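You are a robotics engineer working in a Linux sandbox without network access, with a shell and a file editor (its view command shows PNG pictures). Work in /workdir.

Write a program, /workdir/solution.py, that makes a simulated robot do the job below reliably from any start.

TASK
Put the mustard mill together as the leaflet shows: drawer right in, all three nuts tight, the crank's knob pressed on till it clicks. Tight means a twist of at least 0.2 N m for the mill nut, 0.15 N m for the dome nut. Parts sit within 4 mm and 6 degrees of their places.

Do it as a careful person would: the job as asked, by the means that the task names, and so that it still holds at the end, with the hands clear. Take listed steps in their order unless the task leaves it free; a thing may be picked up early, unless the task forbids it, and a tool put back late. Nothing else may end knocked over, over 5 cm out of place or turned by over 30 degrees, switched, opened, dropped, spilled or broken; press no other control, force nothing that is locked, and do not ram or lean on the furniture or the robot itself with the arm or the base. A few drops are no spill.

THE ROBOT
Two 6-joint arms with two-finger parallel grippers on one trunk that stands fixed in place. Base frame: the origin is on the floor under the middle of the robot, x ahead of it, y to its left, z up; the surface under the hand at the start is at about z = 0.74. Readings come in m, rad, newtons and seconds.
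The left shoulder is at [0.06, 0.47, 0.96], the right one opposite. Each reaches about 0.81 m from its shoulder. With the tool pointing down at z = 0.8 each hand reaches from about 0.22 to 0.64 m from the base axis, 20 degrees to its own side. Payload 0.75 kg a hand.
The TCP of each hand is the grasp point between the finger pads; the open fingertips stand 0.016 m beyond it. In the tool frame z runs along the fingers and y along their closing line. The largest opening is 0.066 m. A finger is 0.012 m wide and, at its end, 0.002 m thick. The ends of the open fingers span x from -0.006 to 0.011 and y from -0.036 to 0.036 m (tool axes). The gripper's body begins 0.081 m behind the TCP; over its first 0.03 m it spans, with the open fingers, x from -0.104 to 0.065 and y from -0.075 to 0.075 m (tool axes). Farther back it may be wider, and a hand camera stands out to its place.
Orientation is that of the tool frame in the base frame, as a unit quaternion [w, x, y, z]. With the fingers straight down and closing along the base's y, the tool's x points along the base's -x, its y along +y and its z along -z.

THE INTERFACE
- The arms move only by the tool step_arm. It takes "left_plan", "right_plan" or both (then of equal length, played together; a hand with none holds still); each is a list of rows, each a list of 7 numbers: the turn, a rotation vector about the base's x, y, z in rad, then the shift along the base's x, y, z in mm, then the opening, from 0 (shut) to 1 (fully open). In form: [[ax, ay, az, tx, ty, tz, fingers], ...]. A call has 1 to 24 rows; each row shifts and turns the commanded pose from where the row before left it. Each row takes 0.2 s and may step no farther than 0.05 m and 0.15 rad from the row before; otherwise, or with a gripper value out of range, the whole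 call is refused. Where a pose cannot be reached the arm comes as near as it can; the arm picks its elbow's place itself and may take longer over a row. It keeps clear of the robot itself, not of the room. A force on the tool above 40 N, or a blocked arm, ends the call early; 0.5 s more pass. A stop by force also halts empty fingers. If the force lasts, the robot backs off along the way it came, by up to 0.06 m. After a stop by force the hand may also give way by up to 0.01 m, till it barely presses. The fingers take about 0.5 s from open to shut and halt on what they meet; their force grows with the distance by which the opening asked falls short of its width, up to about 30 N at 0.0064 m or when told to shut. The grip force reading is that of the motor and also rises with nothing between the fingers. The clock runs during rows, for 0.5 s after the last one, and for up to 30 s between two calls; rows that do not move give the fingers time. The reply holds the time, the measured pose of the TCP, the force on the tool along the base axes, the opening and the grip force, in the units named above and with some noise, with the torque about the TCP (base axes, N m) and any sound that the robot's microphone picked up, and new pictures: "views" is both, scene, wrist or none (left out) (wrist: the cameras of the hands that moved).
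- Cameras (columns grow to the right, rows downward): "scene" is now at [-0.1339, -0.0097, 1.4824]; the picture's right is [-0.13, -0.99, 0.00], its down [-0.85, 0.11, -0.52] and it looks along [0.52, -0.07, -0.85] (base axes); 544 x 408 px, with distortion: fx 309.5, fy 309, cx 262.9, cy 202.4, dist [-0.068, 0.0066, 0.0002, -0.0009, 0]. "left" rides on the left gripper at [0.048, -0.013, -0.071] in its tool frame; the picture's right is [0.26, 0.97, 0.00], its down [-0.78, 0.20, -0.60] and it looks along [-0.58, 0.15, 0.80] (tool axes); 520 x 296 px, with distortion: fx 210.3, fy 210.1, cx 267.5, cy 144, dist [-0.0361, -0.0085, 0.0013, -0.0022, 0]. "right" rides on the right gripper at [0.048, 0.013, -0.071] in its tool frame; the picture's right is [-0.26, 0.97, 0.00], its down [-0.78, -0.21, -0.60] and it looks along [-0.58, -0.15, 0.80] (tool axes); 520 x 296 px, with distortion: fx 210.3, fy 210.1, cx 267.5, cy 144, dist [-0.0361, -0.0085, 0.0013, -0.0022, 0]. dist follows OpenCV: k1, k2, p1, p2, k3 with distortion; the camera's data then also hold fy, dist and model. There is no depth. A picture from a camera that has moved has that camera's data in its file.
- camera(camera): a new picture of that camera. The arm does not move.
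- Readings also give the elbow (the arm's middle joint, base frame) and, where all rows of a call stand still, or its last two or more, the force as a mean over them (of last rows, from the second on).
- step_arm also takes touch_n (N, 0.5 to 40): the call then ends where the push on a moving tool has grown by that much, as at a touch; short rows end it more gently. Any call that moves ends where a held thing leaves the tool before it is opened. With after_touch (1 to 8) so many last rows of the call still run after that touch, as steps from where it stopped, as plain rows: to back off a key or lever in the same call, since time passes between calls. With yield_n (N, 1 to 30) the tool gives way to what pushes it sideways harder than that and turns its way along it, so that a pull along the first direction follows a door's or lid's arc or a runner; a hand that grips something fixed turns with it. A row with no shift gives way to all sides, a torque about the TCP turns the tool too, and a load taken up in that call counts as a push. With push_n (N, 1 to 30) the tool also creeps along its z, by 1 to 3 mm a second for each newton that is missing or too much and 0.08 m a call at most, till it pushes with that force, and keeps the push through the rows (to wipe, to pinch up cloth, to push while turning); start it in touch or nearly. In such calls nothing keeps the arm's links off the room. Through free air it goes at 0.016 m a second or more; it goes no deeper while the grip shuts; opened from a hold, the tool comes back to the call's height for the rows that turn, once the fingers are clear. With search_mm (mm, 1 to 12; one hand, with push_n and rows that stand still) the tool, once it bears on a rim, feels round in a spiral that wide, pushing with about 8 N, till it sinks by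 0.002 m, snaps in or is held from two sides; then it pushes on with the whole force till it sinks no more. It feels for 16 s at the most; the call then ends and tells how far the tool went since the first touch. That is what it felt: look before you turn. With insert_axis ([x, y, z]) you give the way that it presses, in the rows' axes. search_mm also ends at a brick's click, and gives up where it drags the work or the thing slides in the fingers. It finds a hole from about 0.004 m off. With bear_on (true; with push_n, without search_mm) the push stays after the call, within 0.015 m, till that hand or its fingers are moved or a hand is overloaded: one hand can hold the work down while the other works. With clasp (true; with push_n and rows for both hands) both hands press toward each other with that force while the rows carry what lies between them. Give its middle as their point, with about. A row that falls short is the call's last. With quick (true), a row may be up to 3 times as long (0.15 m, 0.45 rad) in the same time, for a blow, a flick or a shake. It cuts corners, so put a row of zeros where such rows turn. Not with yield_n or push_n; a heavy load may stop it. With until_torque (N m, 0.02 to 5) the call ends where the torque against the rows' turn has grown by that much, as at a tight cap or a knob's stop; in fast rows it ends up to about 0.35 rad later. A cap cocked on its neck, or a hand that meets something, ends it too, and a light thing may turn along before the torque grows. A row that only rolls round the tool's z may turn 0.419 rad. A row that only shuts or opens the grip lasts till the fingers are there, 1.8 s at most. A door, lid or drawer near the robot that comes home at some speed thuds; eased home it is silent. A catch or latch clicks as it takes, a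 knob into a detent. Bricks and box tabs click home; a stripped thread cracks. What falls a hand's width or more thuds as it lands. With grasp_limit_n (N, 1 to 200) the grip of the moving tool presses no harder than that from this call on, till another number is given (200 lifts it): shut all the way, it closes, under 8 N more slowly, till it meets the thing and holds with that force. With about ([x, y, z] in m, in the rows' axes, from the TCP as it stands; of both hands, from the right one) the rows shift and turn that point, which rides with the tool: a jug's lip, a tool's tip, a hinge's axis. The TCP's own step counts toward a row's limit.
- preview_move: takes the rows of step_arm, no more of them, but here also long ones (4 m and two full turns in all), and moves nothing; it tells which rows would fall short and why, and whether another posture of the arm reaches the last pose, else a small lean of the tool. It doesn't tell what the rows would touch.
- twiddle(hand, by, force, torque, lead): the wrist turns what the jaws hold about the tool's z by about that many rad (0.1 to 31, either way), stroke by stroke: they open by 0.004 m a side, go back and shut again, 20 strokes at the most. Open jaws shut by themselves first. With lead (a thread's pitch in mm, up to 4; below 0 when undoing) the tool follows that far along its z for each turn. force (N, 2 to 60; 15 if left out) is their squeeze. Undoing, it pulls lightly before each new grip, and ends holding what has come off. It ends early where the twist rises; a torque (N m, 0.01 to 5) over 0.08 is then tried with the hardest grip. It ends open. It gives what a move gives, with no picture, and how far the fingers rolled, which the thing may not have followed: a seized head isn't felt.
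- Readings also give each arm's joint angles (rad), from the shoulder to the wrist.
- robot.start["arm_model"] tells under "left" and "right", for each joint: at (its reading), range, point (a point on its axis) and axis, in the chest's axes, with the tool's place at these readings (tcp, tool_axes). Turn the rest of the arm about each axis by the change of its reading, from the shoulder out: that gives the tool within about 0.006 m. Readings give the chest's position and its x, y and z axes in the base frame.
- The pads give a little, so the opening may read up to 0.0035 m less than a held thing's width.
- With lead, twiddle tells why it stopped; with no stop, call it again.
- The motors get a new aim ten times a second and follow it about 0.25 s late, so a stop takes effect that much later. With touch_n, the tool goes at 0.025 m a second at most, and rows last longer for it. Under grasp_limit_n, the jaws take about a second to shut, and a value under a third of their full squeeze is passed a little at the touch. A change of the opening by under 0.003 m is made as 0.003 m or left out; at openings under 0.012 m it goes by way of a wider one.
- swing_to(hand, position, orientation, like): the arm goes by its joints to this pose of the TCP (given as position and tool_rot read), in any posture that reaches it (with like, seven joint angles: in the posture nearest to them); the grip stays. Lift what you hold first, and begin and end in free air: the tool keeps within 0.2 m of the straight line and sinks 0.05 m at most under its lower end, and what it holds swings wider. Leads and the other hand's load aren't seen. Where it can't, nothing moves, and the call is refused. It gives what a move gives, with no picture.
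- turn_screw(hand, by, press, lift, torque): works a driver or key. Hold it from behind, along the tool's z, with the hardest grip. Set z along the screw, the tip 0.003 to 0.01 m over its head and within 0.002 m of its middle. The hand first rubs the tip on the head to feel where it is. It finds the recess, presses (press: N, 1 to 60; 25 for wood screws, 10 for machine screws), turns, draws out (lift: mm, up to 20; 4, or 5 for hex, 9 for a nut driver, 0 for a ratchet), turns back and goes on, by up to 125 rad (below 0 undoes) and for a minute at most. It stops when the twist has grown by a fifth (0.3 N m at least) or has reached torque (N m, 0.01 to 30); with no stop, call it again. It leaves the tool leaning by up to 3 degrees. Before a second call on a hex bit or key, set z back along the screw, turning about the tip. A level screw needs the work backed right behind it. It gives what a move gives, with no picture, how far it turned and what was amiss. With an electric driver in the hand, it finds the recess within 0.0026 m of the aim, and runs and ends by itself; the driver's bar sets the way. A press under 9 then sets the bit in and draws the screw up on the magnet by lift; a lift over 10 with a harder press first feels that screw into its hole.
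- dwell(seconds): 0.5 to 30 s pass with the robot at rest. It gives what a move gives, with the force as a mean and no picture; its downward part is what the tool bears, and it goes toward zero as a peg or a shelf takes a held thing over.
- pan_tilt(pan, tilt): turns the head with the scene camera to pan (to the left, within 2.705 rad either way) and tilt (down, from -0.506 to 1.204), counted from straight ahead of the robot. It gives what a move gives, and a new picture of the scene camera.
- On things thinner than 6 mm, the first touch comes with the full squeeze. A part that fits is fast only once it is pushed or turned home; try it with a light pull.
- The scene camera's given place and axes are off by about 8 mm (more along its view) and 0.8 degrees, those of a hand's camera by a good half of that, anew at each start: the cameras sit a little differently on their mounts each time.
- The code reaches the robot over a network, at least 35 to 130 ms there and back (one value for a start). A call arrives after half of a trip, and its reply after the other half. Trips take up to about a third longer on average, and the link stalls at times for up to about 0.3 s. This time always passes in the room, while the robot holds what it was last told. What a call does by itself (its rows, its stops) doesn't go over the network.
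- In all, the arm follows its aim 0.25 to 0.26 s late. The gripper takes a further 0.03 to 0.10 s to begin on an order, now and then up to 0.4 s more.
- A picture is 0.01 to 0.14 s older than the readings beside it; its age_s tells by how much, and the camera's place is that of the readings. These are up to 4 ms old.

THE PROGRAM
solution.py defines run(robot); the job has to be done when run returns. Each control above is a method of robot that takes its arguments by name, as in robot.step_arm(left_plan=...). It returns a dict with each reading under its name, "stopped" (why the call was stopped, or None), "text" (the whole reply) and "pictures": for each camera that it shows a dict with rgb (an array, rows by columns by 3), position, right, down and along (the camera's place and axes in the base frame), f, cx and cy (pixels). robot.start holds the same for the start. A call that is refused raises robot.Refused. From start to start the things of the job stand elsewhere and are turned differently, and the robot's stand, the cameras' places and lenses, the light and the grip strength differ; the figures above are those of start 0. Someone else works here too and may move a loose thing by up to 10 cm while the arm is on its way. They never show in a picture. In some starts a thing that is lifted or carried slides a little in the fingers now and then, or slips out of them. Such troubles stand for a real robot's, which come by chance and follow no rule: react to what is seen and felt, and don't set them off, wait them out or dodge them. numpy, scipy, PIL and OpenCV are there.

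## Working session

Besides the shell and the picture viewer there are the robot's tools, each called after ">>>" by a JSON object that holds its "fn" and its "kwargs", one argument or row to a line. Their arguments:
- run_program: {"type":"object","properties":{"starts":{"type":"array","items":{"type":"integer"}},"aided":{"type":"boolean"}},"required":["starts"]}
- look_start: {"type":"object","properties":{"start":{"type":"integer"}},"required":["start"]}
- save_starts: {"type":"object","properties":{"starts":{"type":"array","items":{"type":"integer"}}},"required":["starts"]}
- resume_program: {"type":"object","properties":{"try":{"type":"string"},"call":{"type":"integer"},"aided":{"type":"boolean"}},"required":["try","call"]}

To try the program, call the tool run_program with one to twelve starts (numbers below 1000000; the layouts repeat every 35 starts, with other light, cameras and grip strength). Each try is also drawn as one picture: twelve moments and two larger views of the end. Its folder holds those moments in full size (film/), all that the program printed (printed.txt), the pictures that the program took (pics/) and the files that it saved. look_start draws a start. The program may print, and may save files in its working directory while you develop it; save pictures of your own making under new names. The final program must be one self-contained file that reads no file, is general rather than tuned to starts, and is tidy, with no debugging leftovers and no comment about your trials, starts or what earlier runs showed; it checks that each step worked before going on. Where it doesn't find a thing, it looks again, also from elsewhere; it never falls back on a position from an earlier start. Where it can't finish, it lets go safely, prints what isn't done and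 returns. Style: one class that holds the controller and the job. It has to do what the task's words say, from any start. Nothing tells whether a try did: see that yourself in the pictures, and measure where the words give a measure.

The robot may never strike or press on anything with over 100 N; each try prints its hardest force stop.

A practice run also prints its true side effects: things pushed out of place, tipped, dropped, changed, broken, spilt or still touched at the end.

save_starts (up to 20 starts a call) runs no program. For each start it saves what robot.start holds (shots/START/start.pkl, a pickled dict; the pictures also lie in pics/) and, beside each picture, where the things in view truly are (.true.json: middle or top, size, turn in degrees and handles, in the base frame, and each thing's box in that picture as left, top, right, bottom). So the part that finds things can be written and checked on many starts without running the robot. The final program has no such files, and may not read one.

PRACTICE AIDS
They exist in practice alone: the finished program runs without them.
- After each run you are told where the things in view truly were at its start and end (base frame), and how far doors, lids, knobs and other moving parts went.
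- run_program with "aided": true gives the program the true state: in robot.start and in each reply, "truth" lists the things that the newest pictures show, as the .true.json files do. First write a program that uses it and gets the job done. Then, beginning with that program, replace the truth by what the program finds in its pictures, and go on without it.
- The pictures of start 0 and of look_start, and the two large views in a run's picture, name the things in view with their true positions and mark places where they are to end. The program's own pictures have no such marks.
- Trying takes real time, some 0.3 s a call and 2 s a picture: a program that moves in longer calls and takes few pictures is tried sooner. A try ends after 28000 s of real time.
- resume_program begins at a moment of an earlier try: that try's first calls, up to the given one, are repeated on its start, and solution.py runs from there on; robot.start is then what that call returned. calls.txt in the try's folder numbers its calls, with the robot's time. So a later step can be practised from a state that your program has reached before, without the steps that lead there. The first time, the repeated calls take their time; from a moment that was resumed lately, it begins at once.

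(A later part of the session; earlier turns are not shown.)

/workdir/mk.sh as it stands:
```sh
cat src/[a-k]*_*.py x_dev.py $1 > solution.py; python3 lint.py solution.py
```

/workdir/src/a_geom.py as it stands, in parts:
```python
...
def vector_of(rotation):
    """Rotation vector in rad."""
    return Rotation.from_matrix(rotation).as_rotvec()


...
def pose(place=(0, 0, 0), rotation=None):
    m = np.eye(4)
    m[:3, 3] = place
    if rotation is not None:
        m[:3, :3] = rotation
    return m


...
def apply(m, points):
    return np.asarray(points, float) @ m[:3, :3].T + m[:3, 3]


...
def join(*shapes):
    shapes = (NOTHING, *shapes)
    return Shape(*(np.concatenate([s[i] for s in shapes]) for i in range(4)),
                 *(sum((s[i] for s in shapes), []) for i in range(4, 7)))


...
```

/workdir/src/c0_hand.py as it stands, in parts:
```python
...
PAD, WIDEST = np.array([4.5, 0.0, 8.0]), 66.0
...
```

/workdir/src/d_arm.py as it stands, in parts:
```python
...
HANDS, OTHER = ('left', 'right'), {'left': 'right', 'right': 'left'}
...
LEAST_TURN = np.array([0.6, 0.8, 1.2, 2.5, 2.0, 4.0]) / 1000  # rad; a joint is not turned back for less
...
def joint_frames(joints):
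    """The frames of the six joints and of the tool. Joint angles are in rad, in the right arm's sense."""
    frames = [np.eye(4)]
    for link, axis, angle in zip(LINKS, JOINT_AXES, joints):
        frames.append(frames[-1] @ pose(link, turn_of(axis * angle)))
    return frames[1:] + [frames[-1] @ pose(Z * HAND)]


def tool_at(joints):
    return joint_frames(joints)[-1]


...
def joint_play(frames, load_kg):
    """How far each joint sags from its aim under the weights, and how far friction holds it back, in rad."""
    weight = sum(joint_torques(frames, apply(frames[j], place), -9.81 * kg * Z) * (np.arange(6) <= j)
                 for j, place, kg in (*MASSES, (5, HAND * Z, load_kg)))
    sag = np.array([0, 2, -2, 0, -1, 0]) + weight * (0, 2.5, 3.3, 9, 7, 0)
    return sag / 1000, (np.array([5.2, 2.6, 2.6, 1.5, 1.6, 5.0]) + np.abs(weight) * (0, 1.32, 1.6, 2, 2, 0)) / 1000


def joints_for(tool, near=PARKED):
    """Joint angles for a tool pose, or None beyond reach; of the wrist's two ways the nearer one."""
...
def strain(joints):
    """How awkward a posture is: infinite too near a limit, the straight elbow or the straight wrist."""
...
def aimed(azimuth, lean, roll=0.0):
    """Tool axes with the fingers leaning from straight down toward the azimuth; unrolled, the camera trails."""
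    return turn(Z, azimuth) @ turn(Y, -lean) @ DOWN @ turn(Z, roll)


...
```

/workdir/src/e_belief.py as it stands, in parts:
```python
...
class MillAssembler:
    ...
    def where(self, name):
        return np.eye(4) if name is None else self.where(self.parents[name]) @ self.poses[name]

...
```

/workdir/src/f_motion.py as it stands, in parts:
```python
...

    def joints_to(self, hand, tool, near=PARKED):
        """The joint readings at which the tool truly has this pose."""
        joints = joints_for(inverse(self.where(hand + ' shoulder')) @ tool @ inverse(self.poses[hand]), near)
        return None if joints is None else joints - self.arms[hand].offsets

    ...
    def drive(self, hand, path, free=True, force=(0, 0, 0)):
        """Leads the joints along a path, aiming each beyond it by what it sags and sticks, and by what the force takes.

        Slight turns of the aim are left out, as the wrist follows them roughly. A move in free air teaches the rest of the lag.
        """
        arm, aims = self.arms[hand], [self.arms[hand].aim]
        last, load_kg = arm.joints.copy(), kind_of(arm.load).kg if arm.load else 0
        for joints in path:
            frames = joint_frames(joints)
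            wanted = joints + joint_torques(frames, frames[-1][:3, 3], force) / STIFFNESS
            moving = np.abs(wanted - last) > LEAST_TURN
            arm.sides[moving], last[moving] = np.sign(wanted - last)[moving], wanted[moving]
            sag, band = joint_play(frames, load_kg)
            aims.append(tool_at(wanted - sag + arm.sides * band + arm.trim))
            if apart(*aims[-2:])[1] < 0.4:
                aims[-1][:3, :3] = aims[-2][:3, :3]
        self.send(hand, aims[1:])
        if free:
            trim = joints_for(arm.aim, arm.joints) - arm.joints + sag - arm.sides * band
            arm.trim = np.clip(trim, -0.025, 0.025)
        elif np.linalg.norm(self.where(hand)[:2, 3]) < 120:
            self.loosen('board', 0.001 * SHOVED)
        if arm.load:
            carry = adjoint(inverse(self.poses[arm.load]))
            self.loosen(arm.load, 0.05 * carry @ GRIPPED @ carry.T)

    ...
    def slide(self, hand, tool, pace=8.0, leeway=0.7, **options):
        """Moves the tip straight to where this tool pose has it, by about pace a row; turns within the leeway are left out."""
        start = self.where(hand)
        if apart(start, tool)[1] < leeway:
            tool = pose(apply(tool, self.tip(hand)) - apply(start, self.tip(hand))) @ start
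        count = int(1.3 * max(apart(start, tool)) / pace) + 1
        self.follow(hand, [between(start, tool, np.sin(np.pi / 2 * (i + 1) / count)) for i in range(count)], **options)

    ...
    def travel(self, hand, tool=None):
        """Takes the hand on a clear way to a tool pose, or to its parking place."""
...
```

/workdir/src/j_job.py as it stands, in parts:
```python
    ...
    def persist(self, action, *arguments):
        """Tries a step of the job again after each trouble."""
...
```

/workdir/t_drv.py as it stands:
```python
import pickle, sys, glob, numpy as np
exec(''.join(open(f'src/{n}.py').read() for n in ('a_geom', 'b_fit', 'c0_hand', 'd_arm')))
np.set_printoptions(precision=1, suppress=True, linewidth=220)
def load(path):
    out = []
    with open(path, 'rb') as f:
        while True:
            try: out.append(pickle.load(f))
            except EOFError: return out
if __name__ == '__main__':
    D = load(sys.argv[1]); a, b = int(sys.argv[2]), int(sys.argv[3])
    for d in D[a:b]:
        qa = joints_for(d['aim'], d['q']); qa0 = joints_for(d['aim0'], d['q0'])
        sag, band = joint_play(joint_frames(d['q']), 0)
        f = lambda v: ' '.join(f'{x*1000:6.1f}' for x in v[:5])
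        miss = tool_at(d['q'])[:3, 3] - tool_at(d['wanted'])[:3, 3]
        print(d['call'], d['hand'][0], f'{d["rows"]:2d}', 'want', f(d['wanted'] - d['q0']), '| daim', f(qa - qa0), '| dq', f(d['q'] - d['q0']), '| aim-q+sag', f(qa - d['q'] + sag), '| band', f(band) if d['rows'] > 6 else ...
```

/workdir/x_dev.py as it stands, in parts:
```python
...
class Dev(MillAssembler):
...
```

```bash
cd /workdir && cat > t_reg.py <<'EOF'
from t_drv import *
import itertools, collections
for j in (0, 1, 2, 4):
    tab = collections.defaultdict(list)
    for st in (44, 45, 47, 48):
        D = load(f'runs/042_start{st}/drives.pkl')
        for d in D:
            if d['rows'] > 9 or d['q'][2] < 0.9: continue
            qa = joints_for(d['aim'], d['q']); sag, band = joint_play(joint_frames(d['q']), 0)
            lag = (qa - d['q'] + sag) * 1000; dq = (d['q'] - d['q0']) * 1000
            if abs(dq[j]) > 5 and np.sign(dq[j]) == d['sides'][j]:
                k = {0: 1, 1: 2, 2: 1, 4: 2}[j]
                tab[st, d['hand'], d['sides'][j], d['sides'][k]].append(lag[j] - d['sides'][j] * band[j] * 1000)
    print('joint', j, '(own side, other side): mean excess lag, n')
    for st, hand in itertools.product((44, 45, 47, 48), HANDS):
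        print('  ', st, hand[0], '  '.join(f'({a:+d},{b:+d}) {np.mean(tab[st, hand, a, b] or [np.nan]):5.1f}+-{np.std(tab[st, hand, a, b] or [0]):3.1f} {len(tab[st, hand, a, b]):2d}' for a in (1, -1) for b in (1, -1)))
for st in (47, 48):
    D = pickle.load(open(f'runs/043_start{st}/steps.pkl', 'rb'))
    for key, ds in itertools.groupby(D, lambda d: (d['hand'], d['pose'])):
        ds = list(ds); sag, band = joint_play(joint_frames(ds[0]['q']), 0)
        print(st, key, ds[0]['q'].round(2).tolist(), 'band', band[2] * 1000); print('   ', ' '.join(f'{(d["qa"] - d["angles"] + sag)[2] * 1000:.0f}' for d in ds[:68]))
EOF
python3 t_reg.py 2>/dev/null | cut -c1-250
```

```text
joint 0 (own side, other side): mean excess lag, n
   44 l (+1,+1)   nan+-0.0  0  (+1,-1)  -0.3+-0.9  5  (-1,+1)   1.3+-1.0  3  (-1,-1)   1.6+-0.0  1
   44 r (+1,+1)  -0.8+-0.0  1  (+1,-1)   0.7+-1.0  3  (-1,+1)   0.8+-0.2  3  (-1,-1)  -1.8+-0.0  1
   45 l (+1,+1)   nan+-0.0  0  (+1,-1)   1.6+-0.3  4  (-1,+1)   0.2+-0.5  4  (-1,-1)   nan+-0.0  0
   45 r (+1,+1)  -1.3+-0.3  3  (+1,-1)   0.6+-1.9  4  (-1,+1)   1.4+-0.5  5  (-1,-1)   1.9+-1.2  3
   47 l (+1,+1)  -3.2+-0.0  1  (+1,-1)   nan+-0.0  0  (-1,+1)   nan+-0.0  0  (-1,-1)   1.7+-0.0  1
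   47 r (+1,+1)  -1.8+-1.4  8  (+1,-1)  -1.5+-1.7 10  (-1,+1)   0.8+-1.8 10  (-1,-1)   1.0+-1.0  9
   48 l (+1,+1)   nan+-0.0  0  (+1,-1)  -0.1+-0.2  2  (-1,+1)   0.5+-0.1  2  (-1,-1)   nan+-0.0  0
   48 r (+1,+1)  -0.9+-0.7  5  (+1,-1)  -1.1+-1.3  7  (-1,+1)   1.7+-2.1  6  (-1,-1)   1.0+-1.4  7
joint 1 (own side, other side): mean excess lag, n
   44 l (+1,+1)   nan+-0.0  0  (+1,-1)   0.7+-1.4  6  (-1,+1)   3.2+-1.7  4  (-1,-1)   2.5+-0.0  1
   44 r (+1,+1)   1.4+-1.7  3  (+1,-1)   1.1+-1.2  8  (-1,+1)   0.9+-1.7 10  (-1,-1)   0.4+-0.0  1
   45 l (+1,+1)   nan+-0.0  0  (+1,-1)   3.7+-3.1  5  (-1,+1)   3.9+-0.3  2  (-1,-1)   1.2+-0.9  2
   45 r (+1,+1)   1.4+-1.8  3  (+1,-1)   4.3+-2.7  8  (-1,+1)   3.3+-2.6 12  (-1,-1)   1.3+-0.0  1
   47 l (+1,+1)   nan+-0.0  0  (+1,-1)   1.4+-0.9  4  (-1,+1)   0.5+-3.2  3  (-1,-1)   nan+-0.0  0
   47 r (+1,+1)  -1.1+-1.0  3  (+1,-1)   0.6+-2.9 17  (-1,+1)   1.4+-2.1 13  (-1,-1)   0.7+-2.3  3
   48 l (+1,+1)  -0.6+-0.0  1  (+1,-1)  -0.6+-0.4  2  (-1,+1)   1.6+-1.8  4  (-1,-1)   nan+-0.0  0
   48 r (+1,+1)   1.1+-3.1  4  (+1,-1)   1.3+-1.5 10  (-1,+1)   1.9+-4.1  7  (-1,-1)   2.1+-2.4  4
joint 2 (own side, other side): mean excess lag, n
   44 l (+1,+1)   nan+-0.0  0  (+1,-1)  -1.0+-3.7 12  (-1,+1)   0.3+-2.1  5  (-1,-1)   3.6+-0.0  1
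   44 r (+1,+1)  -1.0+-2.3  6  (+1,-1)   3.0+-3.8 10  (-1,+1)   2.4+-2.2  9  (-1,-1)   6.5+-1.9  3
   45 l (+1,+1)  -3.0+-2.6  3  (+1,-1)  -1.5+-3.1  5  (-1,+1)  -8.3+-4.0  6  (-1,-1)   nan+-0.0  0
   45 r (+1,+1)  -1.8+-1.6  4  (+1,-1)  -3.3+-4.6 11  (-1,+1)  -2.7+-3.2 10  (-1,-1)   3.2+-2.8  3
   47 l (+1,+1)   nan+-0.0  0  (+1,-1)   1.2+-3.7  4  (-1,+1)  -0.6+-3.1  4  (-1,-1)   nan+-0.0  0
   47 r (+1,+1)  -3.9+-5.1  6  (+1,-1)  -2.1+-3.4 16  (-1,+1)  -0.5+-4.2 18  (-1,-1)   0.2+-5.6  4
   48 l (+1,+1)   1.3+-2.4  2  (+1,-1)   0.2+-3.0  4  (-1,+1)   9.0+-0.0  1  (-1,-1)   nan+-0.0  0
   48 r (+1,+1)  -3.4+-5.6  5  (+1,-1)  -0.5+-4.6 16  (-1,+1)   0.4+-3.0 14  (-1,-1)   3.9+-2.7  7
joint 4 (own side, other side): mean excess lag, n
   44 l (+1,+1)   nan+-0.0  0  (+1,-1)  -1.0+-3.2  5  (-1,+1)  -0.4+-2.1  5  (-1,-1)   6.7+-0.0  1
   44 r (+1,+1)  -1.9+-2.0  5  (+1,-1)  -1.4+-2.1  7  (-1,+1)  -0.4+-3.4  8  (-1,-1)  -0.1+-0.2  3
   45 l (+1,+1)   nan+-0.0  0  (+1,-1)   2.2+-4.0  7  (-1,+1)   1.7+-4.0  6  (-1,-1)   nan+-0.0  0
   45 r (+1,+1)  -1.5+-3.0  3  (+1,-1)   1.0+-3.2 10  (-1,+1)   4.1+-3.2 11  (-1,-1)   8.4+-0.0  1
   47 l (+1,+1)   nan+-0.0  0  (+1,-1)  -3.5+-2.9  3  (-1,+1)  -1.0+-4.3  3  (-1,-1)   nan+-0.0  0
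   47 r (+1,+1)   0.6+-3.9  5  (+1,-1)   0.6+-3.3 15  (-1,+1)   2.6+-3.5 15  (-1,-1)   6.7+-2.7  2
   48 l (+1,+1)   nan+-0.0  0  (+1,-1)  -8.0+-0.0  1  (-1,+1)  -1.0+-3.2  4  (-1,-1)   nan+-0.0  0
   48 r (+1,+1)  -1.5+-4.2  5  (+1,-1)  -0.5+-3.3 13  (-1,+1)   2.2+-5.0 14  (-1,-1)   1.8+-0.6  3
47 ('left', ((-130, -200, 150), 20)) [-0.94, 0.46, 1.47, 0.13, 1.0, -0.62] band 8.740538492248794
    -3 -3 -3 -2 -2 -2 -2 -2 -2 -2 -0 -2 -2 -2 -2 -2 -2 -2 -2 -2 -2 -2 -2 -2 -2 -2 -2 -0 -2 -2 -2 -2 -2 -2 1 1 3 2 -6 -11 -7 -9 -7 -8 -3 4 1 0 -11 -8 -6 -5 -5 -5 -5 -5 -5 -5 -3 -1 -1 -1 -1 -1 -1 -1 -1 -1
47 ('right', ((0, 0, 225), 50)) [0.63, 0.32, 1.62, 0.38, 0.44, -0.58] band 9.398125839769971
    -4 -4 -4 -2 -2 -2 -2 -2 -2 -2 -2 -1 -1 -1 -1 -1 -1 -1 -2 -2 -2 -2 -2 -2 -2 -2 1 1 3 3 3 3 3 3 12 11 11 6 -4 -6 -2 -3 -5 2 -0 12 9 8 -1 -3 -2 -2 -0 -0 -0 -0 2 2 2 2 2 2 2 2 2 2 3 3
47 ('right', ((0, 0, 225), 15)) [0.75, 0.56, 1.08, -0.18, 1.17, 0.48] band 9.28755199259827
    5 5 9 10 10 10 10 10 10 10 9 10 10 10 10 10 10 10 10 10 10 10 14 14 14 14 14 14 14 14 14 14 16 16 20 20 22 19 9 5 3 3 6 11 11 18 20 15 -3 8 11 13 9 9 9 9 11 13 14 13 14 23 23 20 18 18 18 18
47 ('right', ((-130, -200, 150), 20)) [0.49, 0.02, 2.13, -0.05, 0.8, 0.11] band 8.138052794012532
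    19 17 17 17 17 17 17 17 17 17 17 17 15 15 15 15 15 15 15 14 14 14 12 12 12 12 12 12 12 12 12 12 12 12 21 16 17 17 8 7 5 3 8 6 4 18 18 17 1 4 7 7 7 7 9 9 9 9 9 9 11 11 11 11 11 11 11 11
48 ('left', ((0, 0, 225), 50)) [-0.88, 0.8, 0.81, 0.02, 0.72, -0.03] band 9.848288779919017
    -1 2 -0 -0 -0 -0 4 6 6 6 6 6 7 6 4 4 4 4 4 4 -0 -0 2 4 4 4 4 4 -1 -3 -1 4 11 11 13 8 4 6 5 5 6 4 5 3 -1 6 4 4 5 1 4 6 8 8 8 8 8 6 6 6 8 6 6 6 6 6 6 10
48 ('left', ((-130, -200, 150), 20)) [-0.84, 0.35, 1.67, 0.1, 0.95, -0.56] band 8.507633737824108
    9 9 5 5 5 5 5 5 5 5 5 5 5 5 5 5 5 5 5 5 5 5 5 5 5 5 5 5 5 5 5 5 5 5 11 6 8 10 1 1 -0 5 5 3 1 8 10 12 -2 -1 2 4 4 4 4 4 4 4 4 4 4 4 4 4 4 4 4 6
48 ('right', ((0, 0, 225), 50)) [0.69, 0.4, 1.49, 0.36, 0.44, -0.39] band 9.538897791540174
    -1 -1 -1 1 1 1 1 1 1 1 1 3 3 3 3 3 1 1 1 1 1 3 3 3 3 5 5 5 5 5 5 5 5 5 12 12 9 9 -1 -1 -6 -1 1 0 -2 12 9 11 -6 -3 -5 -4 -4 -4 -4 -4 -2 -2 -2 -2 0 0 2 2 2 2 2 2
48 ('right', ((0, 0, 225), 15)) [0.79, 0.7, 0.83, -0.12, 1.28, 0.56] band 9.289650245161127
    16 21 20 18 18 18 21 21 23 21 23 18 20 18 21 23 13 13 13 13 14 20 21 21 20 21 20 20 14 20 21 20 20 20 28 20 13 15 20 17 8 6 4 14 12 14 15 17 2 5 5 5 5 5 6 6 6 8 8 10 8 8 10 10 8 8 8 8
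48 ('right', ((-130, -200, 150), 20)) [0.58, 0.07, 2.07, 0.02, 0.8, 0.27] band 8.1657276486419
    5 5 5 5 5 5 5 5 5 3 5 3 3 3 3 3 3 3 1 1 1 3 3 3 3 3 3 3 3 3 3 3 3 3 9 6 5 5 -3 0 -4 -6 -3 -3 2 13 15 10 -7 -3 -2 -2 0 0 0 0 0 2 3 3 3 3 3 3 3 3 3 3
```

```bash
cd /workdir && cat > t_trim.py <<'EOF'
from t_drv import *
for st in sys.argv[1:]:
    cks = sorted((pickle.load(open(p, 'rb')) for p in glob.glob(f'runs/{st}/ck_*.pkl')), key=lambda d: d.get('calls', 0))
    print(st)
    for d in cks[::2]:
        out = []
        for hand in HANDS:
            a = d['arms'][hand]; q = a['joints']; t = a['trim']
            out.append(' '.join(f'{x*1000:4.0f}' for x in t) + f' {tool_at(q + t)[:3, 3] - tool_at(q)[:3, 3]} {vector_of(tool_at(q + t)[:3, :3] @ tool_at(q)[:3, :3].T) * 1000}')
        print(f'{d["calls"]:5d}', f'{out[0]:75s}', '|', out[1])
EOF
python3 t_trim.py 041_start47 041_start39 041_start48
```

```text
041_start47
   16    0   -0   -0    1    3   -4 [-0.5  0.3  0. ] [0.1 2.3 4.2]                |   -1    3    0    3   -2   -3 [ 0.   0.5 -1.2] [1.4 2.3 1.8]
  180    0    0    1    2   -3    2 [ 0.5  0.4 -0.3] [ 2.1 -2.1 -1. ]             |   -1   -0    7    3   -5    0 [-0.1 -0.6 -1.9] [ 0.1  3.3 -2. ]
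  211   -0   -0   -1    4   -3   -0 [ 0.5  0.1 -0.3] [ 2.9 -4.1 -0.3]             |   -6    4    1   -1   -1    2 [ 2.  -2.8 -2.3] [-3.2  1.8 -8. ]
  239   -1    1    0    4   -2   -2 [-0.1  0.1 -1.4] [ 4.2 -0.6 -0. ]             |   -2    4   -5    5    0   -9 [ 1.2  0.1 -0.6] [-2.4  1.8  1.9]
  273    1   -3    7   -2    2    1 [-1.1  0.9 -0. ] [ 0.2  4.  -0.7]             |   -2    1   -5    5    3   -2 [1.1 0.  1.1] [ 3.9  1.5 -1.7]
  328   -4    1   -2  -14   -2   12 [ 0.4 -1.1  1.2] [-2.3 -6.9  4.7]             |   -3    1   -5    5    2   -7 [1.4 0.1 0.8] [1.1 0.8 1. ]
  356    1   -2    9  -13   -3   15 [-0.3  1.1 -1.3] [-0.3 -0.3  0.3]             |   -0    7  -13    1    7    7 [1.7 1.  0.6] [ 1.5  3.6 -4.3]
  378    3    5   -3   -3    1    6 [ 1.   0.1 -0.1] [-1.3  2.6 -3.4]             |   -7   -0   -3    2    5    2 [ 2.8 -1.7  0.9] [-0.1  3.4 -9.9]
  408    3   -2    0   -2    6    1 [0.5 1.2 1.5] [-2.8  2.  -1.7]                |    0    2   -0   -7   -3   13 [ 0.4  0.1 -0.4] [ 4.5  0.2 -4. ]
  468   -1   -7   17  -21   -4   25 [-2.2  1.4 -1.2] [-0.7 -1.9 -1. ]             |   -4    3  -14    3    7    0 [ 2.4 -0.2  3. ] [ 4.8 -2.  -2. ]
  500   -5    2    4   -6   -7   -1 [-2.5 -0.3 -2.3] [-1.1  3.2  1.9]             |   -1    9  -16    2    9   -3 [ 1.1  0.5 -0. ] [0.8 3.1 1.6]
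  771    4   -1    3    9   -5   -4 [0.3 1.5 0.2] [-0.8 -1.2 -2.8]                |   -2   -5  -25    4   25   -1 [ 1.5  0.4 10.5] [ 6.3 -1.5 -1.6]
 1061    7    2   -2   -4    1    3 [0.3 0.9 0.2] [-3.3  1.3  3.5]                |   -1    7  -10   -0    9    0 [ 1.2 -0.1 -0.8] [-3.5  3.7 -1.1]
 1112    1   -0   -9   11   -1  -11 [ 0.9 -1.7  3.3] [-7.  -3.  -4.6]             |    1   -6    6   -6   -6   -2 [ 0.5 -0.3  1.7] [-0.  -8.5  1.6]
 1146   -2    0  -11  -10   12   10 [-0.3 -1.4  2.9] [ 0.7  1.2 -1.1]             |   -6    5    1    2    8   -8 [-0.  -2.5 -2.6] [-0.5  6.3  4.9]
 1768   -1   -5   13   -1  -12    8 [-0.8 -0.5 -1.3] [-4.3 -3.8 -4.3]             |    2   10  -12    0    8   -6 [ 0.1  1.1 -2.1] [-1.3  5.8  7.3]
041_start39
   15  -10    0    1    5   -3  -11 [ 0.4 -1.3 -0.3] [ 2.8 -1.6  1.6]             |    1    1    2   -2   -2   -2 [-0.1 -0.1 -0.9] [-1.9 -0.6  3.2]
  151   -1   -1   -1    0   -1   -0 [ 0.2 -0.2  0.5] [ 0.1 -2.9 -0.6]             |   -1   -1    3   -1   -5   -2 [ 0.7 -0.2 -0.5] [ 1.4 -2.3  0.8]
  202    1   -2    7    3   -7   -6 [ 0.3  0.4 -0.6] [-4.1  0.2 -1. ]             |   -3   -1    2    1    2   -4 [-0.8 -0.5 -0.6] [0.4 3.1 0.3]
  243    2   -2    9   -6   -3    6 [-0.1  1.4 -1.2] [-1.3  2.   4.4]             |   -7   -5    6   -3   -5    1 [ 2.5 -3.4  0.7] [ 0.4 -0.2 -2.5]
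  280   -1   -1    5   -0   -7    2 [-0.2  0.  -1.6] [ 3.2 -0.7  3.8]             |   -1   -2   -3   -3    3    6 [ 1.1 -0.8  2.3] [ 3.6 -3.2 -6.6]
  312    0   -7   16    1  -13   -1 [-0.7  1.5 -0.6] [-2.3 -3.3  3.1]             |    2   -0    0    3    4   -6 [-0.7  0.4 -0.7] [-5.7 -0.6  1.2]
  342    1   -3   15   25   -8  -25 [-1.2  1.3 -2.6] [ 0.1  0.  -4.1]             |   -1    2   -9   -3    8    4 [ 0.9 -0.4  1.6] [-0.6  0.4  1.4]
  360    3   -3    4   -3   -1    1 [-0.8 -0.  -0.6] [-3.   0.1  0.9]             |    1    1   -2   -4    0    3 [0.3 0.3 0. ] [-0.6 -2.2 -0.5]
  392    2   -1    6   -0   -2   -3 [-0.3  1.5 -1.3] [1.3 4.7 4.9]                |    1    3   -2    4    3   -5 [-0.1  0.6 -1.2] [-4.   0.3  0.3]
  428   -1   -5    7   -7   -4    3 [-1.  -0.9  1.3] [-5.2  0.4  0.9]             |    1    2   -1    2    3   -0 [-0.6  0.4 -1.3] [-2.2  3.4 -0.3]
  532    1   -0    7   -4   -0    1 [-0.5  1.2 -2.6] [2.2 6.3 1.1]                |    2    1    0    6   -6   -1 [ 0.2  0.4 -1. ] [-1.8  3.  -4.8]
  910    4    1    1   -0   -0    4 [ 0.   0.9 -0.4] [ 0.7  1.4 -0.2]             |    1   18  -25    1   13   15 [ 2.8  2.4 -2.4] [  5.1   8.8 -14. ]
 1168    1   -5   19    7   -6  -10 [-2.7  2.9 -3.7] [2.4 6.9 1.3]                |   -5   -1   25   -2  -25  -12 [ 1.2 -1.6 -7. ] [-5.2 -1.5  6.6]
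 1208    0   -4    6   11   -2   -9 [-0.1  1.5  0.1] [ 2.8 -3.1  1.6]             |    4    3   25  -15  -24  -25 [ -0.8  -1.1 -13. ] [-24.3 -14.1  -0. ]
 1318    6   -5    3   -1   -4    5 [-0.4  1.1  0.3] [-0.2 -5.5  0.8]             |    0   -2    7    4    1   -7 [-1.2 -0.7 -1.8] [-7.6  6.2  4.1]
 1705  -25  -25   19  -11   10  -14 [-8.  -8.4 -0.9] [-14.7   3.2 -12.9]          |    6   12   23  -23  -25  -20 [ -2.9  -1.8 -18.4] [-35.5  -5.3   6.2]
 1783   -0   -3   11    7   -7   -9 [ 0.3  1.3 -2.4] [2.5 2.  8.1]                |    3    5    3    9    0   -4 [-1.1  0.1 -4.2] [-3.1  7.6 -2.8]
 1801   -2   -0   -1    1    0   -1 [-0.  -0.3  0.2] [ 1.  -0.3 -1.3]             |   -1    5   -5   -2    3    3 [ 0.9 -0.3 -1.8] [-2.5  3.  -3.1]
041_start48
   15   -1    0   -2    0    1   -1 [ 0.1 -0.2  0.5] [ 0.1 -0.5  0. ]             |   -0   -0    4    1   -3    0 [-0.2 -0.2 -0.9] [ 0.3  0.6 -0.7]
  110    1    7   -6    1    7    1 [-0.1 -0.2 -1.3] [-2.4  3.4 -5.2]             |    3   -2    5   -3   -4    6 [-1.3  0.4 -0.2] [ 1.2 -1.6 -0.3]
  151    0    8   -9   -0    4    1 [ 0.2 -0.3 -1.7] [-0.9 -0.4 -4. ]             |    1   -3    3    3    3   -5 [-1.3 -0.3  0.7] [-3.6  2.3  2.4]
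  185   -3    1    5  -12   -5   14 [-1.8 -0.4 -1.4] [ 0.1 -1.4 -3.3]             |   -2   -9    2   -0    6   -1 [-0.6 -1.3  4. ] [ 0.8 -1.1  1.1]
  220    1    2   -8   -3    1    7 [ 1.1 -1.2  1.8] [-2.8 -4.7 -4.1]             |    0   -5    6    2    2   -2 [-1.1 -1.1  0.1] [-3.3  1.6 -1.2]
  251    2    4    1  -12    1   15 [ 0.6  0.2 -1.5] [-2.2 -0.9 -1.8]             |    4  -10   10   -6   -5    6 [-2.2  0.2  1.9] [-3.5 -3.3 -1.9]
  276   -6    1   -3    2    1   -1 [ 0.4 -1.1  0.6] [ 1.4 -0.4 -4.5]             |    1   -6    7   -2   -3    7 [-1.  -0.8  1. ] [-3.   0.4 -4.6]
  305   -1    4  -11   -5    3    4 [ 0.7 -2.2  2. ] [-6.9 -4.3 -4.3]             |    3   -8    3   15    6  -12 [-1.3 -0.8  1.4] [-2.1  5.4 -3.2]
  343    1    2  -12    2    4   -3 [ 1.3 -0.7  2.7] [-3.5 -3.1 -0.6]             |   -1  -10    7   10    5  -11 [-1.9 -2.4  1. ] [-2.8  3.3  1. ]
  590    3    2   -3   -2   -4    8 [1.5 0.3 0.7] [-0.2 -5.1 -4.7]                |    1  -25    9    4   13    8 [-4.2 -1.1 11.5] [ 4.5  0.9 -4.4]
  638    3    3    3   -8   -0    8 [ 0.8  1.  -1.6] [-3.3  1.5  2.1]             |   -0   -3    5   -4   -3   -1 [ 0.  -1.   0.2] [-2.5 -3.4  1.7]
  964    3   -1    3   -3   -4    4 [ 0.1  0.1 -0.6] [-1.8 -2.3 -1.2]             |   -3    1    2    4    4   -4 [-0.2 -1.1 -1.1] [-0.8  4.4  2.6]
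 1054    2   15   15  -25   -1   25 [ -2.7   1.8 -15.1] [15.1 21.8 -6.5]          |   -0    1    5    6   -3   -2 [-0.  -0.5 -1.5] [ 1.5  4.5 -4.9]
```

```bash
cd /workdir && cp -r src old/src_v8 && python3 - <<'EOF'
p='src/f_motion.py'; s=open(p).read()
s=s.replace("""            sag, band = joint_play(frames, load_kg)
""","""            sag, band = joint_play(frames, load_kg)
            band = band * self.SCALE
""").replace("""            arm.trim = np.clip(trim, -0.025, 0.025)
""","""            arm.trim = np.clip(arm.trim + self.GAIN * (trim - arm.trim), -0.025, 0.025)
""").replace("> LEAST_TURN","> self.LEAST * LEAST_TURN").replace("[1] < 0.4:","[1] < self.SKIP:").replace("""    def joints_to(self""","""    SCALE, GAIN, LEAST, SKIP = 1, 1, 1, 0.4

    def joints_to(self""",1)
open(p,'w').write(s)
EOF
cat > f4.py <<'EOF'
VARIANTS = [(1, 1, 1, 0.4), (1, 0.5, 1, 0.4), ((0.75, 0.95, 0.7, 0.5, 0.5, 0.7), 1, 1, 0.4), ((0.75, 0.95, 0.7, 0.5, 0.5, 0.7), 0.5, 1, 0.4), ((0.75, 0.95, 0.7, 0.5, 0.5, 0.7), 0.25, 1, 0.4),
            ((0.75, 0.95, 0.7, 0.5, 0.5, 0.7), 0.5, 2, 0.4), ((0.75, 0.95, 0.7, 0.5, 0.5, 0.7), 0.5, 1, 0.8), ((0.55, 0.8, 0.5, 0, 0, 0.5), 0.7, 1, 0.4)]
def run(robot):
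    s = Dev(robot); rng = np.random.default_rng(int(abs(robot.start['left_position'][0]) * 1e4)); out = []
    try:
        s.persist(s.find_mill)
        for hand, sg in (('left', -1), ('right', 1)):
            s.travel(OTHER[hand])
            for place, az, lean in (((0, 0, 215), 50, 45), ((0, 0, 215), 15, 20), ((-130, -200, 150), 20, 10)):
                T = pose(np.array(place) * (1, sg, 1), aimed(sg * az, lean))
                if strain(s.joints_to(hand, T)) > 4: continue
                s.travel(hand, T)
                for v in rng.permutation(len(VARIANTS)):
                    s.SCALE, s.GAIN, s.LEAST, s.SKIP = VARIANTS[v]; s.SCALE = np.array(s.SCALE)
                    for i in range(5):
                        goal = pose(rng.normal(0, 1, 3) * (6, 2, 4, 2, 6)[i]) @ T
                        for k in range(3):
                            s.slide(hand, goal, 5)
                            out.append((hand, az, v, i, k, apply(s.where(hand), PAD) - apply(goal, PAD)))
    except Exception: traceback.print_exc(file=sys.stdout, limit=-3)
    pickle.dump(out, open('misses.pkl', 'wb'))
EOF
sh mk.sh f4.py | tail -3
cat > t_mis.py <<'EOF'
import pickle, sys, glob, numpy as np
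R = [(p, *r) for p in sorted(glob.glob(f'runs/{sys.argv[1]}_*/misses.pkl')) for r in pickle.load(open(p, 'rb'))]
for v in sorted({r[3] for r in R}):
    line = f'{v} '
    for k in range(3):
        m = np.array([r[6] for r in R if r[3] == v and r[5] == k and r[4] > 0]); n = np.linalg.norm(m, axis=1); h = np.linalg.norm(m[:, :2], axis=1)
        line += f'| k{k} rms {np.sqrt((n**2).mean()):.2f} med {np.median(n):.2f} p90 {np.percentile(n, 90):.2f} xy {np.sqrt((h**2).mean()):.2f} '
    print(line, len(m))
EOF
```

```text
UNDEFINED attr LEAST
UNDEFINED attr SKIP
UNDEFINED attr SCALE
```

>>> {"fn": "run_program", "kwargs": {
  "starts": [47,48,45,46]
}}

```text
start 47: the program ran to its end; ended at 530 s after 503 calls; force stops 0; side effects: none; picture: runs/046_start47/film.png
truly, at the start (base frame, m): mill drawer middle [0.353, 0.047, 0.766], turned -58.0 degrees; grinding ring middle [0.335, -0.237, 0.761], turned 12.0 degrees; grinding cone middle [0.303, -0.057, 0.809], turned -73.0 degrees; brass hopper middle [0.553, 0.114, 0.773], turned 172.0 degrees; black pillar middle [0.538, -0.284, 0.777], turned 18.0 degrees; black pillar middle [0.543, -0.322, 0.777], turned 176.0 degrees; mill bridge middle [0.46, 0.173, 0.76], turned -90.0 degrees; red crank middle [0.37, 0.209, 0.767], turned 119.0 degrees; mill nut middle [0.452, -0.39, 0.755], turned 127.0 degrees; mill nut middle [0.471, -0.455, 0.755], turned 120.0 degrees; dome nut middle [0.411, -0.314, 0.757], turned -109.0 degrees; crank knob middle [0.34, -0.444, 0.761], turned -33.0 degrees; mill body middle [0.482, -0.117, 0.821], turned -90.0 degrees; mill work board middle [0.44, -0.117, 0.752], turned -90.0 degrees
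truly, at the end (base frame, m): mill drawer middle [0.353, 0.047, 0.766], turned -58.0 degrees; grinding ring middle [0.335, -0.237, 0.761], turned 12.0 degrees; grinding cone middle [0.303, -0.057, 0.809], turned -73.0 degrees; brass hopper middle [0.553, 0.114, 0.773], turned 172.0 degrees; black pillar middle [0.538, -0.284, 0.777], turned 18.0 degrees; black pillar middle [0.543, -0.322, 0.777], turned 176.0 degrees; mill bridge middle [0.46, 0.173, 0.76], turned -90.0 degrees; red crank middle [0.37, 0.209, 0.767], turned 119.0 degrees; mill nut middle [0.452, -0.39, 0.755], turned 127.0 degrees; mill nut middle [0.471, -0.455, 0.755], turned 120.0 degrees; dome nut middle [0.411, -0.314, 0.757], turned -109.0 degrees; crank knob middle [0.34, -0.444, 0.761], turned -33.0 degrees; mill work board middle [0.44, -0.117, 0.752], turned -90.0 degrees; mill body middle [0.482, -0.117, 0.821], turned -90.0 degrees; mustard mill leaflet middle [0.731, -0.149, 0.873], turned -92.0 degrees

start 48: the program ran to its end; ended at 653 s after 624 calls; force stops 0; side effects: none; picture: runs/046_start48/film.png
truly, at the start (base frame, m): mill drawer middle [0.364, 0.083, 0.766], turned -90.0 degrees; grinding ring middle [0.327, -0.148, 0.761], turned 88.0 degrees; grinding cone middle [0.487, -0.189, 0.809], turned 148.0 degrees; brass hopper middle [0.545, 0.192, 0.773], turned -102.0 degrees; black pillar middle [0.561, -0.204, 0.777], turned 44.0 degrees; black pillar middle [0.7, -0.277, 0.769], turned -80.0 degrees; mill bridge middle [0.46, 0.223, 0.76], turned -90.0 degrees; red crank middle [0.331, 0.197, 0.766], turned 16.0 degrees; mill nut middle [0.407, -0.292, 0.755], turned -168.0 degrees; mill nut middle [0.46, -0.362, 0.755], turned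 -90.0 degrees; dome nut middle [0.292, -0.339, 0.757], turned 115.0 degrees; crank knob middle [0.352, -0.384, 0.761], turned -6.0 degrees; mill body middle [0.482, -0.067, 0.821], turned -90.0 degrees; mill work board middle [0.44, -0.067, 0.752], turned -90.0 degrees; mustard mill leaflet middle [0.746, -0.009, 0.873], turned -88.0 degrees
truly, at the end (base frame, m): mill drawer middle [0.364, 0.083, 0.766], turned -90.0 degrees; grinding ring middle [0.327, -0.148, 0.761], turned 88.0 degrees; grinding cone middle [0.487, -0.189, 0.809], turned 148.0 degrees; brass hopper middle [0.545, 0.192, 0.773], turned -102.0 degrees; black pillar middle [0.561, -0.204, 0.777], turned 44.0 degrees; black pillar middle [0.7, -0.277, 0.769], turned -80.0 degrees; mill bridge middle [0.46, 0.223, 0.76], turned -90.0 degrees; red crank middle [0.331, 0.197, 0.766], turned 16.0 degrees; mill nut middle [0.407, -0.292, 0.755], turned -168.0 degrees; mill nut middle [0.46, -0.362, 0.755], turned -90.0 degrees; dome nut middle [0.292, -0.339, 0.757], turned 115.0 degrees; crank knob middle [0.352, -0.384, 0.761], turned -6.0 degrees; mill work board middle [0.44, -0.067, 0.752], turned -90.0 degrees; mill body middle [0.482, -0.067, 0.821], turned -90.0 degrees

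start 45: the program ran to its end; ended at 507 s after 503 calls; force stops 0; side effects: none; picture: runs/046_start45/film.png
truly, at the start (base frame, m): mill drawer middle [0.414, 0.133, 0.766], turned -90.0 degrees; grinding ring middle [0.37, -0.011, 0.761], turned -110.0 degrees; grinding cone middle [0.435, -0.33, 0.809], turned 151.0 degrees; brass hopper middle [0.575, 0.148, 0.773], turned -90.0 degrees; black pillar middle [0.579, -0.213, 0.777], turned 37.0 degrees; black pillar middle [0.567, -0.274, 0.777], turned 3.0 degrees; mill bridge middle [0.51, 0.273, 0.76], turned -90.0 degrees; red crank middle [0.43, 0.24, 0.768], turned -45.0 degrees; mill nut middle [0.463, -0.232, 0.755], turned 103.0 degrees; mill nut middle [0.49, -0.328, 0.755], turned -124.0 degrees; dome nut middle [0.409, -0.231, 0.757], turned 6.0 degrees; crank knob middle [0.371, -0.338, 0.761], turned -32.0 degrees; mill work board middle [0.49, -0.017, 0.752], turned -90.0 degrees; mill body middle [0.532, -0.017, 0.821], turned -90.0 degrees
truly, at the end (base frame, m): mill drawer middle [0.414, 0.133, 0.766], turned -90.0 degrees; grinding ring middle [0.37, -0.011, 0.761], turned -110.0 degrees; grinding cone middle [0.435, -0.33, 0.809], turned 151.0 degrees; brass hopper middle [0.575, 0.148, 0.773], turned -90.0 degrees; black pillar middle [0.579, -0.213, 0.777], turned 37.0 degrees; black pillar middle [0.567, -0.274, 0.777], turned 3.0 degrees; mill bridge middle [0.51, 0.273, 0.76], turned -90.0 degrees; red crank middle [0.43, 0.24, 0.768], turned -45.0 degrees; mill nut middle [0.463, -0.232, 0.755], turned 103.0 degrees; mill nut middle [0.49, -0.328, 0.755], turned -124.0 degrees; dome nut middle [0.409, -0.231, 0.757], turned 6.0 degrees; crank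 knob middle [0.371, -0.338, 0.761], turned -32.0 degrees; mill work board middle [0.49, -0.017, 0.752], turned -90.0 degrees; mill body middle [0.532, -0.017, 0.821], turned -90.0 degrees; mustard mill leaflet middle [0.769, 0.04, 0.873], turned -89.0 degrees

start 46: the program ran to its end; ended at 490 s after 504 calls; force stops 0; side effects: none; picture: runs/046_start46/film.png
truly, at the start (base frame, m): mill drawer middle [0.337, 0.054, 0.766], turned 175.0 degrees; grinding ring middle [0.33, -0.133, 0.761], turned -50.0 degrees; grinding cone middle [0.316, -0.386, 0.809], turned -79.0 degrees; brass hopper middle [0.548, 0.145, 0.773], turned -14.0 degrees; black pillar middle [0.718, -0.374, 0.769], turned 109.0 degrees; black pillar middle [0.572, -0.346, 0.777], turned -26.0 degrees; mill bridge middle [0.46, 0.173, 0.76], turned -90.0 degrees; red crank middle [0.338, 0.214, 0.765], turned -16.0 degrees; mill nut middle [0.46, -0.303, 0.755], turned 176.0 degrees; mill nut middle [0.49, -0.453, 0.755], turned 43.0 degrees; dome nut middle [0.368, -0.396, 0.757], turned 155.0 degrees; crank knob middle [0.304, -0.447, 0.761], turned -12.0 degrees; mill body middle [0.482, -0.117, 0.821], turned -90.0 degrees; mill work board middle [0.44, -0.117, 0.752], turned -90.0 degrees
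truly, at the end (base frame, m): mill drawer middle [0.337, 0.054, 0.766], turned 175.0 degrees; grinding ring middle [0.33, -0.133, 0.761], turned -50.0 degrees; grinding cone middle [0.316, -0.386, 0.809], turned -79.0 degrees; brass hopper middle [0.548, 0.145, 0.773], turned -14.0 degrees; black pillar middle [0.718, -0.374, 0.769], turned 109.0 degrees; black pillar middle [0.572, -0.346, 0.777], turned -26.0 degrees; mill bridge middle [0.46, 0.173, 0.76], turned -90.0 degrees; red crank middle [0.338, 0.214, 0.765], turned -16.0 degrees; mill nut middle [0.46, -0.303, 0.755], turned 176.0 degrees; mill nut middle [0.49, -0.453, 0.755], turned 43.0 degrees; dome nut middle [0.368, -0.396, 0.757], turned 155.0 degrees; crank knob middle [0.304, -0.447, 0.761], turned -12.0 degrees; mill work board middle [0.44, -0.117, 0.752], turned -90.0 degrees; mill body middle [0.482, -0.117, 0.821], turned -90.0 degrees
```

```bash
cd /workdir && python3 t_mis.py 046; tail -n3 runs/046_start4*/printed.txt
```

```text
0 | k0 rms 1.99 med 1.49 p90 2.99 xy 1.27 | k1 rms 1.57 med 1.22 p90 2.53 xy 0.99 | k2 rms 1.80 med 1.22 p90 2.95 xy 1.18  68
1 | k0 rms 1.42 med 1.20 p90 2.02 xy 1.02 | k1 rms 1.35 med 0.99 p90 1.97 xy 0.97 | k2 rms 1.41 med 1.03 p90 2.06 xy 0.86  68
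2 | k0 rms 1.78 med 1.41 p90 2.72 xy 1.57 | k1 rms 0.98 med 0.83 p90 1.45 xy 0.74 | k2 rms 1.02 med 0.78 p90 1.57 xy 0.74  68
3 | k0 rms 1.80 med 1.49 p90 2.54 xy 1.54 | k1 rms 1.42 med 1.08 p90 1.81 xy 1.03 | k2 rms 1.04 med 0.81 p90 1.52 xy 0.73  68
4 | k0 rms 1.50 med 1.29 p90 1.99 xy 1.24 | k1 rms 1.21 med 0.99 p90 1.83 xy 1.01 | k2 rms 1.06 med 0.79 p90 1.44 xy 0.72  68
5 | k0 rms 1.72 med 1.66 p90 2.47 xy 1.36 | k1 rms 1.31 med 1.10 p90 1.96 xy 0.94 | k2 rms 1.00 med 0.74 p90 1.48 xy 0.67  68
6 | k0 rms 1.71 med 1.43 p90 2.49 xy 1.38 | k1 rms 1.58 med 1.07 p90 2.15 xy 1.04 | k2 rms 1.46 med 0.93 p90 2.51 xy 1.01  68
7 | k0 rms 2.59 med 1.99 p90 3.97 xy 2.16 | k1 rms 1.38 med 0.99 p90 2.00 xy 0.92 | k2 rms 1.16 med 0.80 p90 2.03 xy 0.91  68
==> runs/046_start45/printed.txt <==

==> runs/046_start46/printed.txt <==

==> runs/046_start47/printed.txt <==

==> runs/046_start48/printed.txt <==
```

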